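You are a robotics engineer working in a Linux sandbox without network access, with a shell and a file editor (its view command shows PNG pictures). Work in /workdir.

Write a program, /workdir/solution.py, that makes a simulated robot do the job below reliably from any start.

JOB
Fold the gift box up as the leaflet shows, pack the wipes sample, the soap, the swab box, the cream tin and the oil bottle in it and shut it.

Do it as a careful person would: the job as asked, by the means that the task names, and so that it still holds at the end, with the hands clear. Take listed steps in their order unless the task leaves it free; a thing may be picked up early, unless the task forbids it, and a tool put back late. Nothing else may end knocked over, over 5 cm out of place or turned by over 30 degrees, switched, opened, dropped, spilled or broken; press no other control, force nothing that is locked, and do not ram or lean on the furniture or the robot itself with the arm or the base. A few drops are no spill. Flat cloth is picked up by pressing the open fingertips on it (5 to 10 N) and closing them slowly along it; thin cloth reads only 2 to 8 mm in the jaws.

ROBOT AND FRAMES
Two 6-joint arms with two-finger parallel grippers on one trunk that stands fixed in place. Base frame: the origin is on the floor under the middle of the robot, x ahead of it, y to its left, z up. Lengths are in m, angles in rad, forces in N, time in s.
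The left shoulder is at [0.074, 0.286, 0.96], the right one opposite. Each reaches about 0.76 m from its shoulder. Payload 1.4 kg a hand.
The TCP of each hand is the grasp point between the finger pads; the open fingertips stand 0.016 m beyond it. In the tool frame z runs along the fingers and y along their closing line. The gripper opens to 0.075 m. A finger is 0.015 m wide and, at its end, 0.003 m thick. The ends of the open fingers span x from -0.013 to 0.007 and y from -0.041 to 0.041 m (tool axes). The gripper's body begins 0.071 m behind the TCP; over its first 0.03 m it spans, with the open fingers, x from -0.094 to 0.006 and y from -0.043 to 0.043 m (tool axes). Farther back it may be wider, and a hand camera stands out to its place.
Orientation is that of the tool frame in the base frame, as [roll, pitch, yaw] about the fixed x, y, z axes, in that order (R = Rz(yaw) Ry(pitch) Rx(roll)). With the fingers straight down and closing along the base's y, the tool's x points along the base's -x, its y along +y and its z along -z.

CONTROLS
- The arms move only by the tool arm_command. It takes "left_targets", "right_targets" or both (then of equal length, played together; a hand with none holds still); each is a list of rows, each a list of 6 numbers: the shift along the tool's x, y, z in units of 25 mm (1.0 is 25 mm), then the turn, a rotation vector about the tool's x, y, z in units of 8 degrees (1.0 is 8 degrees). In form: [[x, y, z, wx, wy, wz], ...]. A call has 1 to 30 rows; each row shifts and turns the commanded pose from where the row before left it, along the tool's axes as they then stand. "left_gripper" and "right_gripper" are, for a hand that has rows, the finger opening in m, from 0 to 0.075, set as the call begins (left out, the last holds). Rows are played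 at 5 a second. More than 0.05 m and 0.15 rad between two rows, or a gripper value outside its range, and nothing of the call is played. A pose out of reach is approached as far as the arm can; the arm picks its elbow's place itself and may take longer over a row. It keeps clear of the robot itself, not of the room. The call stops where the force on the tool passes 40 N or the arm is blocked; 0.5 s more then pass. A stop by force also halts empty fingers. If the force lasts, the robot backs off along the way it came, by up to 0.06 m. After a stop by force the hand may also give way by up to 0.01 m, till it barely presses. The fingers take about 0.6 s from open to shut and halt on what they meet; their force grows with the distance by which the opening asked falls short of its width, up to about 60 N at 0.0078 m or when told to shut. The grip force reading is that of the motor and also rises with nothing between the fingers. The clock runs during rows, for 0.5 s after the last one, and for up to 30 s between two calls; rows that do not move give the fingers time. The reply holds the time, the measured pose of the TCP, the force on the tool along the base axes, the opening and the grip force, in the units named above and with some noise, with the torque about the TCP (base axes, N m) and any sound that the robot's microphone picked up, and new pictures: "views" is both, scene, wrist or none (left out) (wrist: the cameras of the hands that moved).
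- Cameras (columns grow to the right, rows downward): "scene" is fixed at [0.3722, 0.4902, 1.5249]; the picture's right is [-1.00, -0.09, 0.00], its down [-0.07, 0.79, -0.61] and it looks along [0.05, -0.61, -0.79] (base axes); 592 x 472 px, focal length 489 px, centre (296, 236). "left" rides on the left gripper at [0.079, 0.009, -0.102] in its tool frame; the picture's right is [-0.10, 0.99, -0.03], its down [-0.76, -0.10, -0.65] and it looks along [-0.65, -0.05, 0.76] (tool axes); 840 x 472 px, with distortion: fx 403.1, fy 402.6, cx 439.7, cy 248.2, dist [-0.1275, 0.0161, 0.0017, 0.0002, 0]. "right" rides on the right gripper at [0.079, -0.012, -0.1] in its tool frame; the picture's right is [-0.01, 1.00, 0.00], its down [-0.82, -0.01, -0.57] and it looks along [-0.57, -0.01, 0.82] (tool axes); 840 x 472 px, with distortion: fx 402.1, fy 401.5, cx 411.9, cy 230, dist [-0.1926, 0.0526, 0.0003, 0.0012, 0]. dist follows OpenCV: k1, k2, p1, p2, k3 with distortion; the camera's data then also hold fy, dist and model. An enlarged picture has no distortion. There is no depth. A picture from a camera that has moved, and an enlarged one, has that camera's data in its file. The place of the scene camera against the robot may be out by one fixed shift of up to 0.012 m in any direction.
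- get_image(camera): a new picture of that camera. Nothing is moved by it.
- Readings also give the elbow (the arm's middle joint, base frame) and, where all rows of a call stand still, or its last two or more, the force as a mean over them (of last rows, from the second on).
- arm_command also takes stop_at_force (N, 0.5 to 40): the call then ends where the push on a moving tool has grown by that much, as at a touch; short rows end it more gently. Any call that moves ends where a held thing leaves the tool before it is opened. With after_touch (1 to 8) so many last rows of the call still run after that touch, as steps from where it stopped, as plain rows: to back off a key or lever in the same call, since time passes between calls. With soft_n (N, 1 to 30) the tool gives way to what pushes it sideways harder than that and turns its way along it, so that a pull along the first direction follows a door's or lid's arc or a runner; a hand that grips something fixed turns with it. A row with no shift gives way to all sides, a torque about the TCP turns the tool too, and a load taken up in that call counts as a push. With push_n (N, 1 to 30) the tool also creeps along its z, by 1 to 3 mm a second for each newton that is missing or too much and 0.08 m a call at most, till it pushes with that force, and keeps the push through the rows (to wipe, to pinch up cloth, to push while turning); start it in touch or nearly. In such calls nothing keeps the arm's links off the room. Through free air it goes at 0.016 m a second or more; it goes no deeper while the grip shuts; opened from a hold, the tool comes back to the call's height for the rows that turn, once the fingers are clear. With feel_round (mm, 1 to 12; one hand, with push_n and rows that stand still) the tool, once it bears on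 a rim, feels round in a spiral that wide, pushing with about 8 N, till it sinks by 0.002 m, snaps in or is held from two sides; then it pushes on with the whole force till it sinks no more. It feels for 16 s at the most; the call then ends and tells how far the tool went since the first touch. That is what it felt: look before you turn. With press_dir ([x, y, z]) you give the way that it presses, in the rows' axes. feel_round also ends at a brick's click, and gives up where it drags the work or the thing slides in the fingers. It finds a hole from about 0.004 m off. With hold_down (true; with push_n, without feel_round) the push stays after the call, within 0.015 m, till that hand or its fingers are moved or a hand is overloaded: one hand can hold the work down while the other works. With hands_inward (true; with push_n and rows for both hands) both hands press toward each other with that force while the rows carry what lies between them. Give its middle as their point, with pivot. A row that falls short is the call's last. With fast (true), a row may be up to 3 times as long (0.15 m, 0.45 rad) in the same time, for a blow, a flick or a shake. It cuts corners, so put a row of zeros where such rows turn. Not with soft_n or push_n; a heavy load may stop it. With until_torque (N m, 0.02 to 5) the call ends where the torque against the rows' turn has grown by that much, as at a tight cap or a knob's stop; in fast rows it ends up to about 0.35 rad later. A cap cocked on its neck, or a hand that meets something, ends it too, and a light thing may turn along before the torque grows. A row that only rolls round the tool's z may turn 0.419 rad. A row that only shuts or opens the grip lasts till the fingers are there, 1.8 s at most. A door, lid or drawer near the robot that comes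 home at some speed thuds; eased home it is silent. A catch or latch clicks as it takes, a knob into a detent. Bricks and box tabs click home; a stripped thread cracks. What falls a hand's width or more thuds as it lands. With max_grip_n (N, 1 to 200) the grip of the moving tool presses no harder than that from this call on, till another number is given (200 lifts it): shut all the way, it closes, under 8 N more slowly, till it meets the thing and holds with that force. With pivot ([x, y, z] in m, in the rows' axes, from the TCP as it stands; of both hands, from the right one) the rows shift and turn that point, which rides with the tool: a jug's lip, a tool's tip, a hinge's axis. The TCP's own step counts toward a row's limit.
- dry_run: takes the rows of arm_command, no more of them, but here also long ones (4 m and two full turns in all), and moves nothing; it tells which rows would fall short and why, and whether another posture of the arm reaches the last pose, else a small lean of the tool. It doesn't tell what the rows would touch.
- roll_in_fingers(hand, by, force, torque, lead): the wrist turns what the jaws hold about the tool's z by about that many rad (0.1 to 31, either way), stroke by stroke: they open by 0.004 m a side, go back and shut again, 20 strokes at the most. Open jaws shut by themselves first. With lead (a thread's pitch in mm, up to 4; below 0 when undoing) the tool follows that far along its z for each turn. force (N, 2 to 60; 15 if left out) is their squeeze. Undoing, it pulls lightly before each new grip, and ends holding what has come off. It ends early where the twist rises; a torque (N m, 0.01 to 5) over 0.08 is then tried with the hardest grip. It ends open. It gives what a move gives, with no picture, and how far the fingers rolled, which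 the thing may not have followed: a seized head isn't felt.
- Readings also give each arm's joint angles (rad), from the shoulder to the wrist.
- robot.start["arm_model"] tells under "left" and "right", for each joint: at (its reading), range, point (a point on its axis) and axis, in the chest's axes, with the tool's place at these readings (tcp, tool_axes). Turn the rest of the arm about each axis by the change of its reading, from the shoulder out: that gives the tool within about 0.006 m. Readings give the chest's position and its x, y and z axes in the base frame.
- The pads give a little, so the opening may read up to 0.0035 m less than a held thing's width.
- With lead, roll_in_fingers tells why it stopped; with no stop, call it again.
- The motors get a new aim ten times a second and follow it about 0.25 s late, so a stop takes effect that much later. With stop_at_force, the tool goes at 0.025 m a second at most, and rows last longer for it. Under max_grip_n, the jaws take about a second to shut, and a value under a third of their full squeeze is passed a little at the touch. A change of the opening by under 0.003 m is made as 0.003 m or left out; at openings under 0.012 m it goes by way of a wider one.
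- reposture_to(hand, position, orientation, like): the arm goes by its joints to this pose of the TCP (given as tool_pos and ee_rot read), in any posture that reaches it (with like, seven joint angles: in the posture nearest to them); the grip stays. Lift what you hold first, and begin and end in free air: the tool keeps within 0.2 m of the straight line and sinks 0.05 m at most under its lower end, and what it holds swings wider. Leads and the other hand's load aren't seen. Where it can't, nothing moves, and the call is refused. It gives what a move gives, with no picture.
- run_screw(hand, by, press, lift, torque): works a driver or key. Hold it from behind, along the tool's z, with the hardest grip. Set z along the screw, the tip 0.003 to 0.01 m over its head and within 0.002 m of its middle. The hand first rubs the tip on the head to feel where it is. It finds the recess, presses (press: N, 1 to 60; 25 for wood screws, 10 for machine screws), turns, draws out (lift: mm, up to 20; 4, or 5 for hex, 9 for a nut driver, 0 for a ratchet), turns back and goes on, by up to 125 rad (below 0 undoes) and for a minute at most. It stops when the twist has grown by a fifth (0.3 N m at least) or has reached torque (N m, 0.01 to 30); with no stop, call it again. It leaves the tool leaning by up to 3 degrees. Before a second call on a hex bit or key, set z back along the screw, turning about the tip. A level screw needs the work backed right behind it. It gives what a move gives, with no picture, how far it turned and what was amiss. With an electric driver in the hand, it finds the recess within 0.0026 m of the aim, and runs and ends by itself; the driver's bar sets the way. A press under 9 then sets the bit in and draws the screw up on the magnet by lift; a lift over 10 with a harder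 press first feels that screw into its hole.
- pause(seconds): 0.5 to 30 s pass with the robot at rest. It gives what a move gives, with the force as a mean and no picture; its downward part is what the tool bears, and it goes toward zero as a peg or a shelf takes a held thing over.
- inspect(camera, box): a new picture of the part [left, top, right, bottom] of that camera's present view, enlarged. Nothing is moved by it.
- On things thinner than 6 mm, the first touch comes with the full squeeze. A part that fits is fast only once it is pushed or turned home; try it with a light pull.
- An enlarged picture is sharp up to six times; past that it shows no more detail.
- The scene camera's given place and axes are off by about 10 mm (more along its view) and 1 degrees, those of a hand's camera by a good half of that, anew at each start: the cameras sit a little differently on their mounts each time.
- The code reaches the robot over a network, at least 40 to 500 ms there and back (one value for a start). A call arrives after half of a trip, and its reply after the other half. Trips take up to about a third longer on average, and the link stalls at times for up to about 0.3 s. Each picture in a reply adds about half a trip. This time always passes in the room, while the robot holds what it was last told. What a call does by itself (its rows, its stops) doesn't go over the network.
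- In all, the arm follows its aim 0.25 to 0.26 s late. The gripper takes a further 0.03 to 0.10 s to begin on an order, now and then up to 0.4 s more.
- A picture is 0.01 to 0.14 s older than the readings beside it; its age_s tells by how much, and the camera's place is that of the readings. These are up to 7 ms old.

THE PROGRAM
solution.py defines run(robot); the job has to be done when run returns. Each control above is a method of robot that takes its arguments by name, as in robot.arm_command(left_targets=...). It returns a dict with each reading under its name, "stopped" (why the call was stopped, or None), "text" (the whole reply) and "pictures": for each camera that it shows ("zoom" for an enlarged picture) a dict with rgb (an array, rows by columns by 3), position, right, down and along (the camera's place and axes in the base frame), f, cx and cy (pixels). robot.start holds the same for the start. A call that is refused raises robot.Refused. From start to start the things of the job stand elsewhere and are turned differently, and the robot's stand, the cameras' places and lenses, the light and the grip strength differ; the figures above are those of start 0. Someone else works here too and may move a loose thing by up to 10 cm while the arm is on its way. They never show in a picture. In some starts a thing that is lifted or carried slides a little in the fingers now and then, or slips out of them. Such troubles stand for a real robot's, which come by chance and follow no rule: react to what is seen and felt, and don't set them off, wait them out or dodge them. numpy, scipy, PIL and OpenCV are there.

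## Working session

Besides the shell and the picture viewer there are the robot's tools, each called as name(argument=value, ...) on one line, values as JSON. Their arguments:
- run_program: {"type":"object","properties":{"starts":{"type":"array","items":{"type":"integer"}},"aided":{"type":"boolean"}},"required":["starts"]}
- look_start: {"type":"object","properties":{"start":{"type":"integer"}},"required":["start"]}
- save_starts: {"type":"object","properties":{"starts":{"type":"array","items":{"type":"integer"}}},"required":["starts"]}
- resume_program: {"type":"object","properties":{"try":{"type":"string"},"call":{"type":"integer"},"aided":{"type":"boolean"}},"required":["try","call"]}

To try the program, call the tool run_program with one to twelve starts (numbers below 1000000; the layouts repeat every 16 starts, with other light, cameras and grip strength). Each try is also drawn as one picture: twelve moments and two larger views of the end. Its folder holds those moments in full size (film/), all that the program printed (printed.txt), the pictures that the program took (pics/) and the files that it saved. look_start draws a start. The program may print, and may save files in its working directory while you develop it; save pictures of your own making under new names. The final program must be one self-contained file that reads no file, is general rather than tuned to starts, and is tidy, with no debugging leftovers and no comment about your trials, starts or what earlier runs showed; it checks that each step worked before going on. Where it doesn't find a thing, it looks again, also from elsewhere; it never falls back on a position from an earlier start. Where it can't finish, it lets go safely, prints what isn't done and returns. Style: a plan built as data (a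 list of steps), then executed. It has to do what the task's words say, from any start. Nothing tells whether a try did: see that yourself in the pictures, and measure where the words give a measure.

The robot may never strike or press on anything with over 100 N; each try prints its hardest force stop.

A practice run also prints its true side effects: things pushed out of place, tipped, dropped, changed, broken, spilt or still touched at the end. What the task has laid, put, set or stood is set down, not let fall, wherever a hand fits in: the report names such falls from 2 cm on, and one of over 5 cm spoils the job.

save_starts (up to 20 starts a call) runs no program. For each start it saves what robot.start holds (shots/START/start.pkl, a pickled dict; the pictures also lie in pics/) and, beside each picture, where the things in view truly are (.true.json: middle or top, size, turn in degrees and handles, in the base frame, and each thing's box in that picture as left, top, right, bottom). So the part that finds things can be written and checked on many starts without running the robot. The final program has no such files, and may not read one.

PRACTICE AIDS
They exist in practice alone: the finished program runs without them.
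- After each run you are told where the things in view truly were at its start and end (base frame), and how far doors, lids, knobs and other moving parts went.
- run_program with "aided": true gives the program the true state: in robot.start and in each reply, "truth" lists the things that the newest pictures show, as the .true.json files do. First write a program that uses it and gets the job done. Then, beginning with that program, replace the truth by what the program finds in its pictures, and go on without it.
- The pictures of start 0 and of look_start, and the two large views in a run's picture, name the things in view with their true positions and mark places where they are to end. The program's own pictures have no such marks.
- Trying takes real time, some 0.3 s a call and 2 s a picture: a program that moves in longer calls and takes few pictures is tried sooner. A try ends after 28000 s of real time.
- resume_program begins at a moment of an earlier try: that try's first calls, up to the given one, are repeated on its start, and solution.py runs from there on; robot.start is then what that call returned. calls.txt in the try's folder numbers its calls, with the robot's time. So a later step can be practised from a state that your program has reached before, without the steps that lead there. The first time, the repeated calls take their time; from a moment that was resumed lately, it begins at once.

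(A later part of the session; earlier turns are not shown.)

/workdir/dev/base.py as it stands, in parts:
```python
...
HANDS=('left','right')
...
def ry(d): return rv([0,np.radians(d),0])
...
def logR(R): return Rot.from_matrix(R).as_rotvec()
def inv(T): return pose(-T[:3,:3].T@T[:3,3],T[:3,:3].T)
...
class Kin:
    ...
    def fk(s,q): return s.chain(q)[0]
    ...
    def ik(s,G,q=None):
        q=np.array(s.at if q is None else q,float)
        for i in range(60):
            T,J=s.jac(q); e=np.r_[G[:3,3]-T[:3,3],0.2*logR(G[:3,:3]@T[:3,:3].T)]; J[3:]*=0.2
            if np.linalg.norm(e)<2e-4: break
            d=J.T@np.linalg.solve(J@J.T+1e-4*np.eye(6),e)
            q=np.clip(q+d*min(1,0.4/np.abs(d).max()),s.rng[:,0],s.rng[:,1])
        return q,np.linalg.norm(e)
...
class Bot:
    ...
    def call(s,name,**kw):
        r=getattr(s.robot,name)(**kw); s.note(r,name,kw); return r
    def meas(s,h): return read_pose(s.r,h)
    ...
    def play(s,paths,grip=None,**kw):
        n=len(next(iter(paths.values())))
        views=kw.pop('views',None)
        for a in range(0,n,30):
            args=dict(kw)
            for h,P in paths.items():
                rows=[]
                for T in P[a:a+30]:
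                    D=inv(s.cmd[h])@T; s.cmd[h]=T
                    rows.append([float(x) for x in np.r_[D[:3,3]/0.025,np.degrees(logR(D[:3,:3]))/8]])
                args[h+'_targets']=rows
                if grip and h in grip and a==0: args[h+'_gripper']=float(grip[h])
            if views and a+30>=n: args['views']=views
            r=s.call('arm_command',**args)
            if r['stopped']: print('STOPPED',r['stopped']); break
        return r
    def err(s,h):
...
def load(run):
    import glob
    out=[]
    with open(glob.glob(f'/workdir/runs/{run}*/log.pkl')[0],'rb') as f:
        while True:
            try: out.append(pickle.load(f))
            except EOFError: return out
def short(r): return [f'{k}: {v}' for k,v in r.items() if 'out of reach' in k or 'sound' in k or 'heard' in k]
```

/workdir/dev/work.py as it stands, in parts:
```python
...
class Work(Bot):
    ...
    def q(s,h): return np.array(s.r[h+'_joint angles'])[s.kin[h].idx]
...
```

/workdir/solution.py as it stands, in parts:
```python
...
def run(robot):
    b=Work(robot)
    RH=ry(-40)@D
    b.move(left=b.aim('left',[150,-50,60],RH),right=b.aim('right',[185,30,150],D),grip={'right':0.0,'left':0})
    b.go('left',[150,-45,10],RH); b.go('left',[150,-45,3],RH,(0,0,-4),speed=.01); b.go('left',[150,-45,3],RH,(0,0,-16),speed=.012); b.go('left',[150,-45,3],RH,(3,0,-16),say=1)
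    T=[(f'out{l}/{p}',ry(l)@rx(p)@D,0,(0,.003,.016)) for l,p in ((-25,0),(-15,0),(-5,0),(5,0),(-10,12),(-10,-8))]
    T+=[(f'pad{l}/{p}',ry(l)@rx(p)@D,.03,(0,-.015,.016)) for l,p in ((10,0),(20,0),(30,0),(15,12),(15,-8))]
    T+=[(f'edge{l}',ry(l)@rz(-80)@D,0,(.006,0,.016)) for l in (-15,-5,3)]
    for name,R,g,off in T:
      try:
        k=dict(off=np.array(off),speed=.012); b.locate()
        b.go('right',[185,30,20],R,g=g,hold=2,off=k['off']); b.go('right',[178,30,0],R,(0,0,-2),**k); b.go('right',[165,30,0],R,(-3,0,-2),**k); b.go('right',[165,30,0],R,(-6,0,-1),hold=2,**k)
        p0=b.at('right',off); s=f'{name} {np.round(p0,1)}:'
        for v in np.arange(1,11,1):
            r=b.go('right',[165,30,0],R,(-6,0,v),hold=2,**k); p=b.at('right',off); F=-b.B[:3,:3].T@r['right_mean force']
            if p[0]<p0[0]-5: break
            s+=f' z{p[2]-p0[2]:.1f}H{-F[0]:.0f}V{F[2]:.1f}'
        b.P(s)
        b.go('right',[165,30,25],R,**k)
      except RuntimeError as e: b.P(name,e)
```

```bash
cd /workdir/runs; cd $(ls -d * | tail -1); cat out.txt
```

```text
5 [150 -45   3] [145 -50  -1] [  7.3   0.8 -18.8] box [414  70 737] -87 
['right hand out of reach, approached as far as the arm can: row 1 (row 1: the arm would meet the other arm; short by 0.009 m and 0.017 rad)']
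out-25/0 ['right hand out of reach, approached as far as the arm can: row 1 (row 1: the arm would meet the other arm; short by 0.009 m and 0.017 rad)']
out-15/0 [177.7  38.9  19.4]: z5.6H1V0.1 z7.0H1V0.7
out-5/0 [169.2  40.6  24.8]: z4.1H0V0.1 z7.0H-1V0.7 z10.4H0V0.2 z13.5H0V0.1
out5/0 [171.7  37.3  26.8]: z4.4H0V0.2
out-10/12 [168.   40.1  22.1]: z7.2H-0V0.4 z9.4H0V0.4
out-10/-8 [169.8  39.4  21.2]: z9.0H1V0.2 z9.4H-1V0.4 z12.3H0V-0.0 z19.1H0V0.2 z20.4H-0V0.0 z21.5H0V0.3 z24.8H0V0.3 z31.9H0V0.0 z33.9H-0V0.6
pad10/0 [170.9  39.7  28.8]: z2.4H0V0.2 z4.3H-0V0.4
pad20/0 [174.7  34.5  27.8]: z6.1H-0V0.3 z7.2H0V0.7
pad30/0 [180.   33.8  30.1]: z4.9H0V0.5
pad15/12 [173.7  34.7  29. ]: z4.3H-0V0.7
pad15/-8 [172.8  37.9  28.1]: z4.4H0V-0.1 z7.9H0V0.3 z12.9H0V-0.1
['right hand out of reach, approached as far as the arm can: row 3 (row 3: the arm would meet the other arm; short by 0.011 m and 0.017 rad)']
edge-15 ['right hand out of reach, approached as far as the arm can: row 3 (row 3: the arm would meet the other arm; short by 0.011 m and 0.017 rad)']
['right hand out of reach, approached as far as the arm can: row 2 (row 2: the arm would meet the other arm; short by 0.005 m and 0.017 rad)']
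edge-5 ['right hand out of reach, approached as far as the arm can: row 2 (row 2: the arm would meet the other arm; short by 0.005 m and 0.017 rad)']
edge3 [192.6  32.7  26.8]: z4.0H0V0.3
```

```bash
cd /workdir; python3 - <<'E'
s=open('dev/base.py').read()
s=s.replace("""            args=dict(kw)
""","""            args=dict(kw); old=dict(s.cmd)
""").replace("""            r=s.call('arm_command',**args)
            if r['stopped']: print('STOPPED',r['stopped']); break
""","""            d=s.robot.dry_run(**{k:v for k,v in args.items() if k.endswith('_targets')})
            if not hasattr(s,'dry'): s.dry=1; open('dry.txt','w').write(str(dict(d))[:600])
            if 'short by' in d['text']: s.cmd=old; raise RuntimeError(d['text'][:250])
            r=s.call('arm_command',**args)
            if r['stopped']:
                print('STOPPED',r['stopped'])
                for h in HANDS:
                    if h in r['stopped'] or h in paths: s.cmd[h]=s.meas(h)
                break
""")
open('dev/base.py','w').write(s)
s=open('solution.py').read()
s=s.replace('ry(-40)@D','ry(-52)@D').replace('(-25,0),(-15,0)','(-22,0),(-13,0)').replace(',30,',',45,')
open('solution.py','w').write(s)
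E
```

```text
(no output)
```

run_program(starts=[0], aided=true)

```text
start 0: the program ran to its end; ended at 127 s after 192 calls; force stops 0; side effects: gift right side is still touched; picture: runs/012_start0/film.png
truly, at the start (base frame, m): gift box middle [0.414, 0.071, 0.737], turned -87.0 degrees; wipes sample middle [0.337, -0.27, 0.747], turned 70.0 degrees; gift box inside top [0.416, 0.071, 0.739], turned -87.0 degrees; soap middle [0.511, -0.357, 0.746], turned 128.0 degrees; swab box middle [0.572, -0.136, 0.745], turned 70.0 degrees; cream tin middle [0.36, -0.189, 0.745], turned 3.0 degrees; oil bottle middle [0.437, -0.3, 0.745], turned 75.0 degrees; gift box inner wall middle [0.276, 0.064, 0.737], turned to 0.0 degrees (shut 90.0, open 0.0); gift box wall top middle [0.301, 0.065, 0.737], turned to 0.0 degrees (shut 90.0, open 0.0); gift box front wall middle [0.327, 0.067, 0.737], turned to -0.1 degrees (shut 90.0, open 0.0); gift box right front ear middle [0.332, -0.077, 0.737], turned to -0.0 degrees (shut 90.0, open 0.0); gift box left front ear middle [0.318, 0.21, 0.737], turned to -0.0 degrees (shut 90.0, open 0.0); gift box right side middle [0.421, -0.073, 0.737], turned to -0.0 degrees (shut 90.0, open 0.0); gift box left side middle [0.407, 0.215, 0.737], turned to -0.0 degrees (shut 90.0, open 0.0); gift box back wall middle [0.501, 0.075, 0.737], turned to -0.0 degrees (shut 90.0, open 0.0); gift box right back ear middle [0.507, -0.069, 0.737], turned to 0.0 degrees (shut 90.0, open 0.0)
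truly, at the end (base frame, m): gift box middle [0.32, 0.071, 0.737], turned -55.0 degrees; wipes sample middle [0.337, -0.27, 0.747], turned 70.0 degrees; gift box inside top [0.321, 0.072, 0.739], turned -55.0 degrees; soap middle [0.511, -0.357, 0.746], turned 128.0 degrees; swab box middle [0.572, -0.136, 0.745], turned 70.0 degrees; cream tin middle [0.36, -0.189, 0.745], turned 3.0 degrees; oil bottle middle [0.437, -0.3, 0.745], turned 75.0 degrees; gift box right side middle [0.403, -0.046, 0.737], turned to -0.1 degrees (shut 90.0, open 0.0); gift box right front ear middle [0.331, -0.098, 0.737], turned to 0.5 degrees (shut 90.0, open 0.0); gift box right back ear middle [0.474, 0.004, 0.737], turned to 0.1 degrees (shut 90.0, open 0.0); gift box right lid wing middle [0.537, 0.061, 0.737], turned to 0.0 degrees (shut 90.0, open 0.0); gift box front wall middle [0.249, 0.021, 0.737], turned to 0.0 degrees (shut 90.0, open 0.0); gift box wall top middle [0.228, 0.006, 0.737], turned to 0.0 degrees (shut 90.0, open 0.0); gift box inner wall middle [0.208, -0.008, 0.737], turned to -0.0 degrees (shut 90.0, open 0.0); gift box back wall middle [0.391, 0.122, 0.737], turned to -0.1 degrees (shut 90.0, open 0.0); gift box lid middle [0.457, 0.169, 0.737], turned to 0.0 degrees (shut 90.0, open 0.0)
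truly, parts that move: gift box inner wall turns from 90 (shut) to 0 (open) degrees: 0 at the start, 0 to 0 on the way, -0 at the end; gift box wall top turns from 90 (shut) to 0 (open) degrees: 0 at the start, 0 to 0 on the way, 0 at the end; gift box front wall turns from 90 (shut) to 0 (open) degrees: -0.1 at the start, -0.1 to 0 on the way, 0 at the end; gift box right front ear turns from 90 (shut) to 0 (open) degrees: -0 at the start, -0 to 0.5 on the way, 0.5 at the end; gift box left front ear turns from 90 (shut) to 0 (open) degrees: -0 at the start, -0 to -0 on the way, -0 at the end; gift box right side turns from 90 (shut) to 0 (open) degrees: -0 at the start, -0.1 to -0 on the way, -0.1 at the end; gift box left side turns from 90 (shut) to 0 (open) degrees: -0 at the start, -0 to -0 on the way, -0 at the end; gift box back wall turns from 90 (shut) to 0 (open) degrees: -0 at the start, -0.1 to -0 on the way, -0.1 at the end
```

```bash
cd /workdir/runs; cd $(ls -d * | tail -1); cat out.txt dry.txt
```

```text
5 [150 -45   3] [147 -49  -1] [  5.2  -0.3 -16.5] box [414  71 737] -87 
out-22/0 unreachable right [165, 45, 0] 0.004421810178900988 [0.5524 1.5324 0.2425 1.5359 1.9058 0.5297]
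out-13/0 [146.5  47.5   1.7]:
out-5/0 [149.8  45.4   1.2]: z1.2H3V1.9 z1.4H4V1.5 z1.7H4V2.4 z2.4H2V2.6
out5/0 [151.   45.    3.8]: z-0.1H4V-0.9 z0.2H4V2.9 z0.5H4V3.0 z1.2H4V3.8 z0.9H5V5.7 z1.1H4V3.6 z1.2H6V6.2 z2.0H4V6.3 z2.4H6V8.2 z3.6H5V8.4
out-10/12 right hand would fall short: row 1, 2 (row 1: the arm would meet the other arm; short by 0.009 m and 0.035 rad; no clear posture reaches the last pose from here; it does with the tool turned by [0.087, 0.244, 0.035] rad about the base axes)
out-10/-8 unreachable right [185, 45, 20] 0.012916231532885864 [0.5278 1.5905 0.0349 1.5359 1.7188 0.184 ]
pad10/0 right hand would fall short: row 2 (row 2: the arm would meet the other arm; short by 0.006 m and 0.017 rad; no clear posture reaches the last pose from here; it does with the tool turned by [0.244, 0.105, 0.0] rad about the base axes)
pad20/0 right hand would fall short: row 1 (row 1: the arm would meet the other arm; short by 0.004 m and 0.0 rad; no clear posture reaches the last pose from here)
pad30/0 [155.5  45.6   7.1]: z0.5H5V0.4 z0.9H5V0.6 z1.3H5V2.2 z1.7H5V1.3 z2.1H5V2.6 z2.4H5V4.2 z3.2H6V5.8 z3.7H6V6.3 z4.0H6V6.4 z4.3H6V7.6
pad15/12 right hand would fall short: row 1 (row 1: the arm would meet the other arm; short by 0.005 m and 0.017 rad; no clear posture reaches the last pose from here; it does with the tool turned by [0.087, 0.227, 0.105] rad about the base axes)
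pad15/-8 unreachable right [185, 45, 20] 0.008913111620404394 [ 0.4372  1.5541  0.1097  1.5359  1.3089 -0.0151]
edge-15 right hand would fall short: row 1, 2, 3 (row 1: the arm would meet the other arm; short by 0.008 m and 0.0 rad; no clear posture reaches the last pose from here; it does with the tool turned by [0.209, 0.14, -0.017] rad about the base axes)
edge-5 right hand would fall short: row 3 (row 3: the arm would meet the other arm; short by 0.005 m and 0.017 rad; no clear posture reaches the last pose from here; it does with the tool turned by [0.209, 0.157, 0.0] rad about the base axes)
edge3 [149.   44.1   4.6]: z1.1H4V1.3 z1.2H4V1.1 z2.1H3V1.4 z3.4H3V1.8 z4.9H4V2.2 z8.2H4V2.4
{'stopped': None, 'text': 'every row is in reach', 'every row is in reach': '', 'truth': [{'name': 'gift box', 'centre': [0.414, 0.071, 0.737], 'size': [0.243, 0.128, 0.003], 'yaw': -87.0, 'tilt': 0, 'foot_top_z': [0.736, 0.739]}, {'name': 'wipes sample', 'centre': [0.337, -0.27, 0.747], 'size': [0.072, 0.052, 0.022], 'yaw': 70.0, 'tilt': 0, 'foot_top_z': [0.736, 0.758]}, {'name': 'gift box inside', 'top': [0.416, 0.071, 0.739], 'size': [0.216, 0.091], 'yaw': -87.0}, {'name': 'soap', 'centre': [0.511, -0.357, 0.746], 'size': [0.06, 0.04, 0.02], 'yaw': 128.0, 'tilt': 0, 'foot_top_z': [0.736, 0.
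```

```bash
cd /workdir; ls; ls dev runs
```

```text
dev
pics
runs
shots
solution.py
start0
dev:
__pycache__
base.py
box.py
fit.py
work.py

runs:
002_start1
003_start0
004_start0
005_start0
006_start0
007_start0
008_start0
010_start0
011_start0
012_start0
```

```bash
cd /workdir; cat dev/base.py; cat dev/box.py; cat dev/work.py; cat solution.py
```

```text
import numpy as np, cv2, pickle
from scipy.spatial.transform import Rotation as Rot, Slerp
np.set_printoptions(precision=4, suppress=True, linewidth=160)
HANDS=('left','right')
def pose(p=(0,0,0),R=None):
    T=np.eye(4); T[:3,3]=p
    if R is not None: T[:3,:3]=R
    return T
def rv(v): return cv2.Rodrigues(np.asarray(v,float))[0]
def rx(d): return rv([np.radians(d),0,0])
def ry(d): return rv([0,np.radians(d),0])
def rz(d): return rv([0,0,np.radians(d)])
def logR(R): return Rot.from_matrix(R).as_rotvec()
def inv(T): return pose(-T[:3,:3].T@T[:3,3],T[:3,:3].T)
def app(T,p): return np.asarray(p,float)@T[:3,:3].T+T[:3,3]
DOWN=np.diag([-1.,1,-1])
def read_pose(r,h): return pose(r[h+'_tool_pos'],Rot.from_euler('xyz',r[h+'_ee_rot']).as_matrix())
def blend(A,B,t): return pose(A[:3,3]*(1-t)+B[:3,3]*t, A[:3,:3]@rv(logR(A[:3,:3].T@B[:3,:3])*t))
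class Kin:
    def __init__(s,start,h):
        m=start['arm_model'][h]; idx=[0,1,3,4,5,6]; s.idx=idx
        c=np.array(start['chest position'])
        s.at=np.array(m['at'])[idx]; s.rng=np.array(m['range'])[idx]
        s.pt=np.array(m['point'])[idx]+c; s.ax=np.array(m['axis'])[idx]; s.ax/=np.linalg.norm(s.ax,axis=1)[:,None]
        s.T0=pose(np.array(m['tcp'])+c,Rot.from_matrix(np.array(m['tool_axes']).T).as_matrix())
    def chain(s,q):
        T=np.eye(4); P=[];A=[]
        for p,a,d in zip(s.pt,s.ax,np.asarray(q)-s.at):
            P.append(app(T,p));A.append(T[:3,:3]@a)
            R=rv(a*d); T=T@pose(p-R@p,R)
        return T@s.T0,np.array(P),np.array(A)
    def fk(s,q): return s.chain(q)[0]
    def jac(s,q):
        T,P,A=s.chain(q); return T,np.vstack([np.cross(A,T[:3,3]-P).T,A.T])
    def ik(s,G,q=None):
        q=np.array(s.at if q is None else q,float)
        for i in range(60):
            T,J=s.jac(q); e=np.r_[G[:3,3]-T[:3,3],0.2*logR(G[:3,:3]@T[:3,:3].T)]; J[3:]*=0.2
            if np.linalg.norm(e)<2e-4: break
            d=J.T@np.linalg.solve(J@J.T+1e-4*np.eye(6),e)
            q=np.clip(q+d*min(1,0.4/np.abs(d).max()),s.rng[:,0],s.rng[:,1])
        return q,np.linalg.norm(e)
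class Cam:
    def __init__(s,p):
        R=np.array([p['right'],p['down'],p['along']]).T
        s.T=pose(p['position'],Rot.from_matrix(R).as_matrix())
        s.K=np.array([[p['f'],0,p['cx']],[0,p.get('fy',p['f']),p['cy']],[0,0,1.]])
        s.dist=np.array(p.get('dist',np.zeros(5)),float); s.rgb=p.get('rgb')
    def proj(s,P,T=None):
        c=app(inv(s.T if T is None else T),P); x=c[...,0]/c[...,2];y=c[...,1]/c[...,2]
        k1,k2,p1,p2,k3=s.dist; r2=np.minimum(x*x+y*y,4); g=1+k1*r2+k2*r2**2+k3*r2**3
        u=x*g+2*p1*x*y+p2*(r2+2*x*x); v=y*g+p1*(r2+2*y*y)+2*p2*x*y
        return np.stack([u*s.K[0,0]+s.K[0,2],v*s.K[1,1]+s.K[1,2]],-1)
    def rays(s,uv):
        n=cv2.undistortPointsIter(np.asarray(uv,float).reshape(-1,1,2),s.K,s.dist,None,None,(3,30,1e-9)).reshape(-1,2)
        return np.c_[n,np.ones(len(n))]@s.T[:3,:3].T
    def on_plane(s,uv,z):
        d=s.rays(uv); return s.T[:3,3]+d*((z-s.T[2,3])/d[:,2])[:,None]
class Bot:
    def __init__(s,robot,cmd=None):
        s.robot=robot; s.r=robot.start; s.log=[]
        s.cmd=cmd or {h:read_pose(s.r,h) for h in HANDS}
        s.truth={}; s.note(robot.start,'start',{})
    def note(s,r,name,kw):
        for t in r.get('truth') or []: s.truth[t['name']]=t
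        if 'left_tool_pos' in r: s.r=r
        with open('log.pkl','ab') as f: pickle.dump(dict(name=name,kw=kw,r=dict(r),cmd={h:s.cmd[h].copy() for h in HANDS}),f)
    def call(s,name,**kw):
        r=getattr(s.robot,name)(**kw); s.note(r,name,kw); return r
    def meas(s,h): return read_pose(s.r,h)
    def move(s,left=None,right=None,speed=0.04,turn=0.12,grip=None,hold=0,**kw):
        goal={h:g for h,g in zip(HANDS,(left,right)) if g is not None}
        for h in (grip or {}): goal.setdefault(h,s.cmd[h])
        n=max(1,max(int(np.ceil(max(np.linalg.norm(g[:3,3]-s.cmd[h][:3,3])/speed,np.linalg.norm(logR(s.cmd[h][:3,:3].T@g[:3,:3]))/turn))) for h,g in goal.items()))
        return s.play({h:[blend(s.cmd[h],g,(i+1)/n) for i in range(n)]+[g]*hold for h,g in goal.items()},grip,**kw)
    def play(s,paths,grip=None,**kw):
        n=len(next(iter(paths.values())))
        views=kw.pop('views',None)
        for a in range(0,n,30):
            args=dict(kw); old=dict(s.cmd)
            for h,P in paths.items():
                rows=[]
                for T in P[a:a+30]:
                    D=inv(s.cmd[h])@T; s.cmd[h]=T
                    rows.append([float(x) for x in np.r_[D[:3,3]/0.025,np.degrees(logR(D[:3,:3]))/8]])
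                args[h+'_targets']=rows
                if grip and h in grip and a==0: args[h+'_gripper']=float(grip[h])
            if views and a+30>=n: args['views']=views
            d=s.robot.dry_run(**{k:v for k,v in args.items() if k.endswith('_targets')})
            if not hasattr(s,'dry'): s.dry=1; open('dry.txt','w').write(str(dict(d))[:600])
            if 'short by' in d['text']: s.cmd=old; raise RuntimeError(d['text'][:250])
            r=s.call('arm_command',**args)
            if r['stopped']:
                print('STOPPED',r['stopped'])
                for h in HANDS:
                    if h in r['stopped'] or h in paths: s.cmd[h]=s.meas(h)
                break
        return r
    def err(s,h):
        M=s.meas(h);C=s.cmd[h]
        return f"t={s.r['clock']} {h} pos {np.round(M[:3,3]*1000,1)} err {np.round((M[:3,3]-C[:3,3])*1000,1)} rot {np.round(np.degrees(logR(M[:3,:3]@C[:3,:3].T)),1)} F {s.r[h+'_ft_force']} op {s.r[h+'_opening']}"
def load(run):
    import glob
    out=[]
    with open(glob.glob(f'/workdir/runs/{run}*/log.pkl')[0],'rb') as f:
        while True:
            try: out.append(pickle.load(f))
            except EOFError: return out
def short(r): return [f'{k}: {v}' for k,v in r.items() if 'out of reach' in k or 'sound' in k or 'heard' in k]
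from base import *
def sym(h): return [(x,y) for x,y in h]+[(-x,y) for x,y in h[::-1]]
PANELS={ # name: parent, hinge point, axis, outline (mm)
 'base':(None,None,None,sym([(121.5,-64),(121.5,64)])),
 'front':('base',(0,-64),(-1,0),sym([(123,-109.1),(123,-68.4),(121.5,-64)])),
 'top':('front',(0,-109.1),(-1,0),sym([(118.5,-115.9),(118.8,-109.1)])),
 'inner':('top',(0,-115.9),(-1,0),sym([(49.5,-157.6),(51.4,-160.4),(82.8,-160.4),(84.4,-157.6),(115.9,-157.6),(118.5,-115.9)])),
 'back':('base',(0,64),(1,0),sym([(121.6,64),(121.6,109.2)])),
 'lid':('back',(0,109.2),(1,0),sym([(117.8,109.2),(117.8,227.2)])),
 'flap':('lid',(0,227.2),(1,0),sym([(112.4,227.2),(100.7,263.2)])),
}
for n,s in (('L',-1),('R',1)):
    m=lambda P:[(s*x,y) for x,y in P][::s]
    PANELS['side'+n]=('base',(s*121.5,0),(0,-s),m([(121.5,-60.7),(166.6,-60.7),(166.6,60.7),(121.5,60.7)]))
    PANELS['fear'+n]=('side'+n,(0,-60.7),(-1,0),m([(124.9,-60.7),(124.9,-118.3),(154.7,-118.3),(164.7,-98.3),(164.7,-60.7)]))
    PANELS['bear'+n]=('side'+n,(0,60.7),(1,0),m([(124.9,60.7),(164.8,60.7),(164.8,92.4),(155.2,112.3),(124.9,112.3)]))
    PANELS['wing'+n]=('lid',(s*117,0),(0,-s),m([(117.8,114.9),(124.9,116.5),(132.1,121.4),(142.7,133.7),(154.1,156),(154.1,205.8),(117.8,220.2)]))
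TRUE={'front':'front wall','top':'wall top','inner':'inner wall','back':'back wall','lid':'lid','flap':'lid flap','sideL':'left side','sideR':'right side','fearL':'left front ear','fearR':'right front ear','bearL':'left back ear','bearR':'right back ear','wingL':'left lid wing','wingR':'right lid wing'}
def frames(ang):
    F={}
    for n,(par,p,a,_) in PANELS.items():
        if par is None: F[n]=np.eye(4); continue
        p=np.r_[p,0]/1000; R=rv(np.r_[a,0]*np.radians(ang.get(n,0))); F[n]=F[par]@pose(p-R@p,R)
    return F
def tr(r):
    d={t['name']:t for t in r.get('truth') or []}
    s=' '.join(f"{k}={d['gift box '+v]['now']:.0f}" for k,v in TRUE.items() if 'gift box '+v in d and abs(d['gift box '+v]['now'])>0.5)
    b=d.get('gift box')
    return (f"box {np.round(np.array(b['centre'])*1000).astype(int)} {b['yaw']:.0f} tilt {b['tilt']} " if b else '')+s
from box import *
KQ=np.array([70,70,65,12,10.5,10.])
D=rz(90)@DOWN      # box frame, camera toward box front, tool y toward box left
TIP=np.array([0,0,0.016])
def cs(a): return np.cos(np.radians(a)),np.sin(np.radians(a))
class Work(Bot):
    def __init__(s,robot,resume=None):
        start=robot.start; cmd=None
        if resume:
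            L=load(resume[0]); 
            while 'arm_model' not in L[0]['r'] or L[0]['kw'].get('resume'):
                a,n=L[0]['kw']['resume']; L=load(a)[:n+1]+L[1:]
            start=L[0]['r']; cmd=L[resume[1]]['cmd']
        s.resume=resume
        Bot.__init__(s,robot,cmd)
        if resume:
            s.r=[e['r'] for e in L[:resume[1]+1] if 'left_tool_pos' in e['r']][-1]
            for e in L[:resume[1]+1]:
                for t in e['r'].get('truth') or []: s.truth[t['name']]=t
        s.kin={h:Kin(start,h) for h in HANDS}; s.scene=Cam(start['pictures']['scene'])
        s.out=open('out.txt','w'); s.n=resume[1] if resume else 0; s.locate()
    def note(s,r,name,kw):
        if name=='start': kw=dict(resume=s.resume)
        else: s.n+=1
        Bot.note(s,r,name,kw)
    def P(s,*a): print(*a,file=s.out,flush=True)
    def locate(s):
        b=s.truth['gift box']; s.B=pose([*b['centre'][:2],b['centre'][2]-0.0013],rz(b['yaw']))
    def q(s,h): return np.array(s.r[h+'_joint angles'])[s.kin[h].idx]
    def aim(s,h,p,R,F=(0,0,0),M=(0,0,0),off=TIP):
        T=s.B@pose(np.array(p)/1000,R)@pose(-np.array(off)); K=s.kin[h]
        q,e=K.ik(T,s.q(h))
        if e>2e-3: q,e=K.ik(T)
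        if e>2e-3: raise RuntimeError(f'unreachable {h} {p} {e} {q}')
        _,J=K.jac(q); F=s.B[:3,:3]@F; M=s.B[:3,:3]@M+np.cross(T[:3,:3]@off,F)
        qc=q+J.T@np.r_[F,M]/KQ
        if (qc<K.rng[:,0]).any() or (qc>K.rng[:,1]).any(): raise RuntimeError(f'limit {h} {p} {qc}')
        return K.fk(qc)
    def go(s,h,p,R,F=(0,0,0),M=(0,0,0),off=TIP,g=None,say=False,**kw):
        r=s.move(**{h:s.aim(h,p,R,F,M,off)},grip=None if g is None else {h:g},**kw)
        if short(r): s.P(short(r))
        if any('out of reach' in k for k in r): raise RuntimeError(short(r))
        if say: s.say(h,np.round(p).astype(int),off)
        return r
    def at(s,h,off=TIP): return app(inv(s.B)@s.meas(h),off)*1000
    def say(s,h,tag='',off=TIP):
        F=-s.B[:3,:3].T@s.r.get(h+'_mean force',s.r[h+'_ft_force'])
        extra=[l for l in s.r['text'].split('\n') if not l.startswith(('left_','right_','clock','chest','left joints','right joints'))]
        s.P(s.n,tag,np.round(s.at(h,off)).astype(int),np.round(F,1),tr(s.r).replace('tilt 0 ',''),*extra)
    def ang(s,n): return s.truth['gift box '+TRUE[n]]['now']
    def zoom(s,p,w=90):
        u=s.scene.proj(app(s.B,np.array(p)/1000)); return s.call('inspect',camera='scene',box=[int(u[0]-w),int(u[1]-w*.8),int(u[0]+w),int(u[1]+w*.8)])
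import sys; sys.path.insert(0,'/workdir/dev')
from work import *
def run(robot):
    b=Work(robot)
    RH=ry(-52)@D
    b.move(left=b.aim('left',[150,-50,60],RH),right=b.aim('right',[185,45,150],D),grip={'right':0.0,'left':0})
    b.go('left',[150,-45,10],RH); b.go('left',[150,-45,3],RH,(0,0,-4),speed=.01); b.go('left',[150,-45,3],RH,(0,0,-16),speed=.012); b.go('left',[150,-45,3],RH,(3,0,-16),say=1)
    T=[(f'out{l}/{p}',ry(l)@rx(p)@D,0,(0,.003,.016)) for l,p in ((-22,0),(-13,0),(-5,0),(5,0),(-10,12),(-10,-8))]
    T+=[(f'pad{l}/{p}',ry(l)@rx(p)@D,.03,(0,-.015,.016)) for l,p in ((10,0),(20,0),(30,0),(15,12),(15,-8))]
    T+=[(f'edge{l}',ry(l)@rz(-80)@D,0,(.006,0,.016)) for l in (-15,-5,3)]
    for name,R,g,off in T:
      try:
        k=dict(off=np.array(off),speed=.012); b.locate()
        b.go('right',[185,45,20],R,g=g,hold=2,off=k['off']); b.go('right',[178,45,0],R,(0,0,-2),**k); b.go('right',[165,45,0],R,(-3,0,-2),**k); b.go('right',[165,45,0],R,(-6,0,-1),hold=2,**k)
        p0=b.at('right',off); s=f'{name} {np.round(p0,1)}:'
        for v in np.arange(1,11,1):
            r=b.go('right',[165,45,0],R,(-6,0,v),hold=2,**k); p=b.at('right',off); F=-b.B[:3,:3].T@r['right_mean force']
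            if p[0]<p0[0]-5: break
            s+=f' z{p[2]-p0[2]:.1f}H{-F[0]:.0f}V{F[2]:.1f}'
        b.P(s)
        b.go('right',[165,45,25],R,**k)
      except RuntimeError as e: b.P(name,e)
```

View /workdir/start0/pics/000_scene.png

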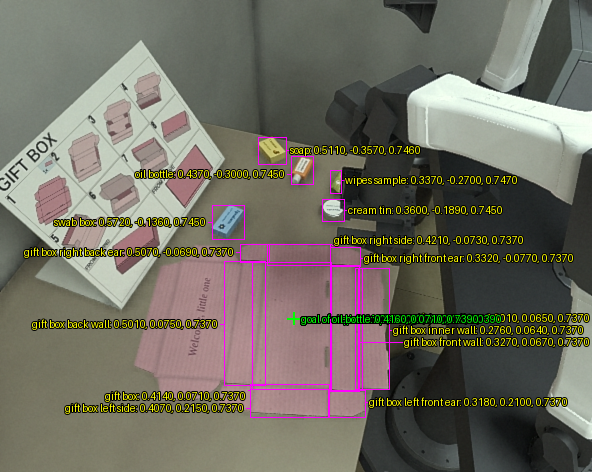

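```bash
cd /workdir; cat dev/fit.py; python - <<'E'
import pickle,json
s=pickle.load(open('shots/0/start.pkl','rb'))
print(s['arm_model']['left']); print(s['arm_model']['right']['range'])
print({k:v for k,v in s['pictures']['left'].items() if k!='rgb'})
E
head -12 runs/012_start0/calls.txt | cut -c1-200; cat runs/012_start0/out.txt | cut -c1-260
```

```text
from box import *
from scipy.optimize import least_squares
HALF=[(49.5,-157.6),(51.4,-160.4),(82.8,-160.4),(84.4,-157.6),(115.9,-157.6),(118.5,-118.3),(154.7,-118.3),(164.7,-98.3),(164.7,-60.7),(166.6,-60.7),(166.6,60.7),(164.8,60.7),(164.8,92.4),(155.2,112.3),(118,112.3),(117.8,114.9),(124.9,116.5),(132.1,121.4),(142.7,133.7),(154.1,156),(154.1,205.8),(117.8,220.2),(117.8,227.2),(112.4,227.2),(100.7,263.2)]
OUT=np.array(sym(HALF))/1000
def samples(poly,step=0.005,margin=0.002):
    P=[];N=[]
    for a,b in zip(poly,np.roll(poly,-1,0)):
        L=np.linalg.norm(b-a); d=(b-a)/L
        if L<2.5*margin: continue
        for t in np.linspace(margin,L-margin,max(2,int(L/step))): P.append(a+d*t);N.append([d[1],-d[0]])
    return np.array(P),np.array(N)
def pinkness(rgb):
    l=np.log(cv2.GaussianBlur(rgb.astype(np.float32),(0,0),0.8)+25)
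    return l[...,0]+l[...,2]-2*l[...,1]
def sample(im,uv):
    uv=uv.astype(np.float32); return cv2.remap(im,uv[...,0],uv[...,1],cv2.INTER_LINEAR,borderMode=cv2.BORDER_CONSTANT,borderValue=np.nan)
def fit_flat(c,B,T=None,draw=None):
    """camera pose given box pose B (z = top face)"""
    P,N=samples(OUT); P=app(B,np.c_[P,np.zeros(len(P))]); N=np.c_[N,np.zeros(len(N))]@B[:3,:3].T
    m=pinkness(c.rgb); g=cv2.GaussianBlur(c.rgb.astype(np.float32).mean(2),(0,0),1); T=c.T.copy() if T is None else T.copy()
    for rng in (40,30,20,12,8,5,4):
        uv=c.proj(P,T); tang=c.proj(P+np.cross([0,0,1],N)*1e-3,T)-uv; n=np.c_[tang[:,1],-tang[:,0]]; n/=np.linalg.norm(n,axis=1)[:,None]
        n*=np.sign(((c.proj(P+N*1e-3,T)-uv)*n).sum(1))[:,None]
        s=np.arange(-rng-3,rng+3.1,0.5); L=uv[:,None]+n[:,None]*s[None,:,None]
        v=sample(m,L); d=(v[:,:-12]+v[:,2:-10]+v[:,4:-8]-v[:,8:-4]-v[:,10:-2]-v[:,12:])/3; d=np.nan_to_num(d)
        k=d.argmax(1); hit=uv+n*s[6:-6][k][:,None]
        cz=app(inv(T),P)
        ok=(d.max(1)>0.15)&(cz[:,2]>0.02)&(np.hypot(cz[:,0],cz[:,1])<1.6*cz[:,2])&(sample(g,(hit+n*12)[None])[0]>0.5*sample(g,(hit-n*4)[None])[0])
        def res(x):
            U=T@pose(x[:3],rv(x[3:])); return np.r_[((c.proj(P[ok],U)-hit[ok])*n[ok]).sum(1),x[:3]*20,x[3:]*2]
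        o=least_squares(res,np.zeros(6),loss='cauchy',f_scale=rng/6); T=T@pose(o.x[:3],rv(o.x[3:]))
    if draw:
        im=c.rgb[:,:,::-1].copy()
        for p in c.proj(P): cv2.circle(im,tuple(np.round(p).astype(int)),1,(255,0,0),-1)
        for p in c.proj(P[ok],T): cv2.circle(im,tuple(np.round(p).astype(int)),1,(0,255,0),-1)
        draw.append(im)
    return T,ok.sum(),np.median(np.abs(o.fun[:-6]))
{'at': [0.79412, 0.34645, 0.0, 1.52524, 1.26501, 1.56434, 0.79046], 'range': [[-2.58309, 3.01942], [-1.53589, 2.05949], [0.0, 0.0], [0.03491, 3.05433], [-1.53589, 1.53589], [0.03491, 3.10669], [-2.05949, 2.05949]], 'point': [[0.06, 0.3, -0.0409], [0.074, 0.2857, 0.0], [0.074, 0.2857, 0.0], [0.1368, 0.2218, 0.2483], [0.3133, 0.0422, 0.233], [0.3413, 0.0138, 0.1592], [0.3135, 0.0417, 0.1237]], 'axis': [[0.0, 0.0, -1.0], [0.7132, 0.7009, 0.0], [0.0, 0.0, 0.0], [0.7132, 0.7009, 0.0], [0.7132, 0.7009, 0.0], [0.7009, -0.7132, 0.005], [0.001, 0.0081, 1.0]], 'slides': [False, False, False, False, False, False, False], 'tcp': [0.2694, 0.0408, -0.0072], 'tool_axes': [[-1.0, 0.0036, 0.001], [0.0036, 1.0, -0.0081], [-0.001, -0.0081, -1.0]]}
[[-2.58309, 3.01942], [-1.53589, 2.05949], [0.0, 0.0], [0.03491, 3.05433], [-1.53589, 1.53589], [0.03491, 3.10669], [-2.05949, 2.05949]]
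{'position': array([0.1914, 0.0506, 1.0546]), 'right': array([0.1066, 0.9941, 0.0188]), 'down': array([ 0.756 , -0.0933,  0.6479]), 'along': array([ 0.6459, -0.0549, -0.7615]), 'f': 403.1, 'cx': 439.7, 'cy': 248.2, 'fy': 402.6, 'dist': array([-0.1275,  0.0161,  0.0017,  0.0002,  0.    ]), 'model': 'radial', 'age_s': 0.04}
1 0.1 s dry_run
2 3.4 s arm_command
3 3.4 s dry_run
4 4.5 s arm_command
5 4.6 s dry_run
6 5.9 s arm_command
7 6.0 s dry_run
8 8.0 s arm_command
9 8.0 s dry_run
10 8.8 s arm_command
11 8.9 s dry_run
12 10.7 s arm_command
5 [150 -45   3] [147 -49  -1] [  5.2  -0.3 -16.5] box [414  71 737] -87 
out-22/0 unreachable right [165, 45, 0] 0.004421810178900988 [0.5524 1.5324 0.2425 1.5359 1.9058 0.5297]
out-13/0 [146.5  47.5   1.7]:
out-5/0 [149.8  45.4   1.2]: z1.2H3V1.9 z1.4H4V1.5 z1.7H4V2.4 z2.4H2V2.6
out5/0 [151.   45.    3.8]: z-0.1H4V-0.9 z0.2H4V2.9 z0.5H4V3.0 z1.2H4V3.8 z0.9H5V5.7 z1.1H4V3.6 z1.2H6V6.2 z2.0H4V6.3 z2.4H6V8.2 z3.6H5V8.4
out-10/12 right hand would fall short: row 1, 2 (row 1: the arm would meet the other arm; short by 0.009 m and 0.035 rad; no clear posture reaches the last pose from here; it does with the tool turned by [0.087, 0.244, 0.035] rad about the base axes)
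out-10/-8 unreachable right [185, 45, 20] 0.012916231532885864 [0.5278 1.5905 0.0349 1.5359 1.7188 0.184 ]
pad10/0 right hand would fall short: row 2 (row 2: the arm would meet the other arm; short by 0.006 m and 0.017 rad; no clear posture reaches the last pose from here; it does with the tool turned by [0.244, 0.105, 0.0] rad about the base axes)
pad20/0 right hand would fall short: row 1 (row 1: the arm would meet the other arm; short by 0.004 m and 0.0 rad; no clear posture reaches the last pose from here)
pad30/0 [155.5  45.6   7.1]: z0.5H5V0.4 z0.9H5V0.6 z1.3H5V2.2 z1.7H5V1.3 z2.1H5V2.6 z2.4H5V4.2 z3.2H6V5.8 z3.7H6V6.3 z4.0H6V6.4 z4.3H6V7.6
pad15/12 right hand would fall short: row 1 (row 1: the arm would meet the other arm; short by 0.005 m and 0.017 rad; no clear posture reaches the last pose from here; it does with the tool turned by [0.087, 0.227, 0.105] rad about the base axes)
pad15/-8 unreachable right [185, 45, 20] 0.008913111620404394 [ 0.4372  1.5541  0.1097  1.5359  1.3089 -0.0151]
edge-15 right hand would fall short: row 1, 2, 3 (row 1: the arm would meet the other arm; short by 0.008 m and 0.0 rad; no clear posture reaches the last pose from here; it does with the tool turned by [0.209, 0.14, -0.017] rad about the base axes)
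edge-5 right hand would fall short: row 3 (row 3: the arm would meet the other arm; short by 0.005 m and 0.017 rad; no clear posture reaches the last pose from here; it does with the tool turned by [0.209, 0.157, 0.0] rad about the base axes)
edge3 [149.   44.1   4.6]: z1.1H4V1.3 z1.2H4V1.1 z2.1H3V1.4 z3.4H3V1.8 z4.9H4V2.2 z8.2H4V2.4
```

```bash
cd /workdir; python - <<'E'
s=open('dev/base.py').read()
a=s.index("            d=s.robot.dry_run("); b=s.index("            r=s.call('arm_command'")
s=s[:a]+"""            if getattr(s,'check',False):
                d=s.call('dry_run',**{k:v for k,v in args.items() if k.endswith('_targets')})
                if 'short by' in d['text']: s.cmd=old; raise RuntimeError(d['text'][:250])
"""+s[b:]
s=s.replace("""            if r['stopped']:
                print""","""            if any('out of reach' in k for k in r): raise SystemError(str(short(r)))
            if r['stopped']:
                print""")
open('dev/base.py','w').write(s)
s=open('dev/work.py').read()
s+='''    def movej(s,h,q1,grip=None,hold=0,**kw):
        K=s.kin[h]; q0,_=K.ik(s.cmd[h],s.q(h)); n=1
        while True:
            P=[K.fk(q0+(q1-q0)*(i+1)/n) for i in range(n)]
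            if all(np.linalg.norm((inv(a)@b)[:3,3])<.045 and np.linalg.norm(logR((inv(a)@b)[:3,:3]))<.14 for a,b in zip([s.cmd[h]]+P,P)): break
            n+=1
        return s.play({h:P+P[-1:]*hold},None if grip is None else {h:grip},**kw)
    def park(s,h):
        sg=1 if h=='left' else -1
        return s.movej(h,np.array([-sg*1.1,0.1,1.7,1.3,1.57,0])*[1,1,1,1,1,1])
'''
open('dev/work.py','w').write(s)
E
python - <<'E'
import sys; sys.path.insert(0,'/workdir/dev')
from base import *
s=pickle.load(open('/workdir/shots/0/start.pkl','rb'))
for h in HANDS:
    K=Kin(s,h); print(K.at,K.ax[0],K.ax[4],K.ax[5]); print(K.fk([-1.1,.1,1.7,1.3,1.57,0]))
E
```

```text
[0.7941 0.3464 1.5252 1.265  1.5643 0.7905] [ 0.  0. -1.] [ 0.7009 -0.7132  0.005 ] [0.001  0.0081 1.    ]
[[-0.4531 -0.8912  0.0196  0.1803]
 [-0.8905  0.4536  0.0369  0.5359]
 [-0.0417 -0.0007 -0.9991  0.9836]
 [ 0.      0.      0.      1.    ]]
[-0.8418  0.0586  1.6704  1.4015  1.5825 -0.8398] [0. 0. 1.] [-0.6661  0.7458 -0.0111] [-0.0013 -0.016  -0.9999]
[[-0.4533  0.8912  0.0197  0.1803]
 [ 0.8904  0.4537 -0.0368 -0.5356]
 [-0.0417  0.0009 -0.9991  0.9836]
 [ 0.      0.      0.      1.    ]]
```

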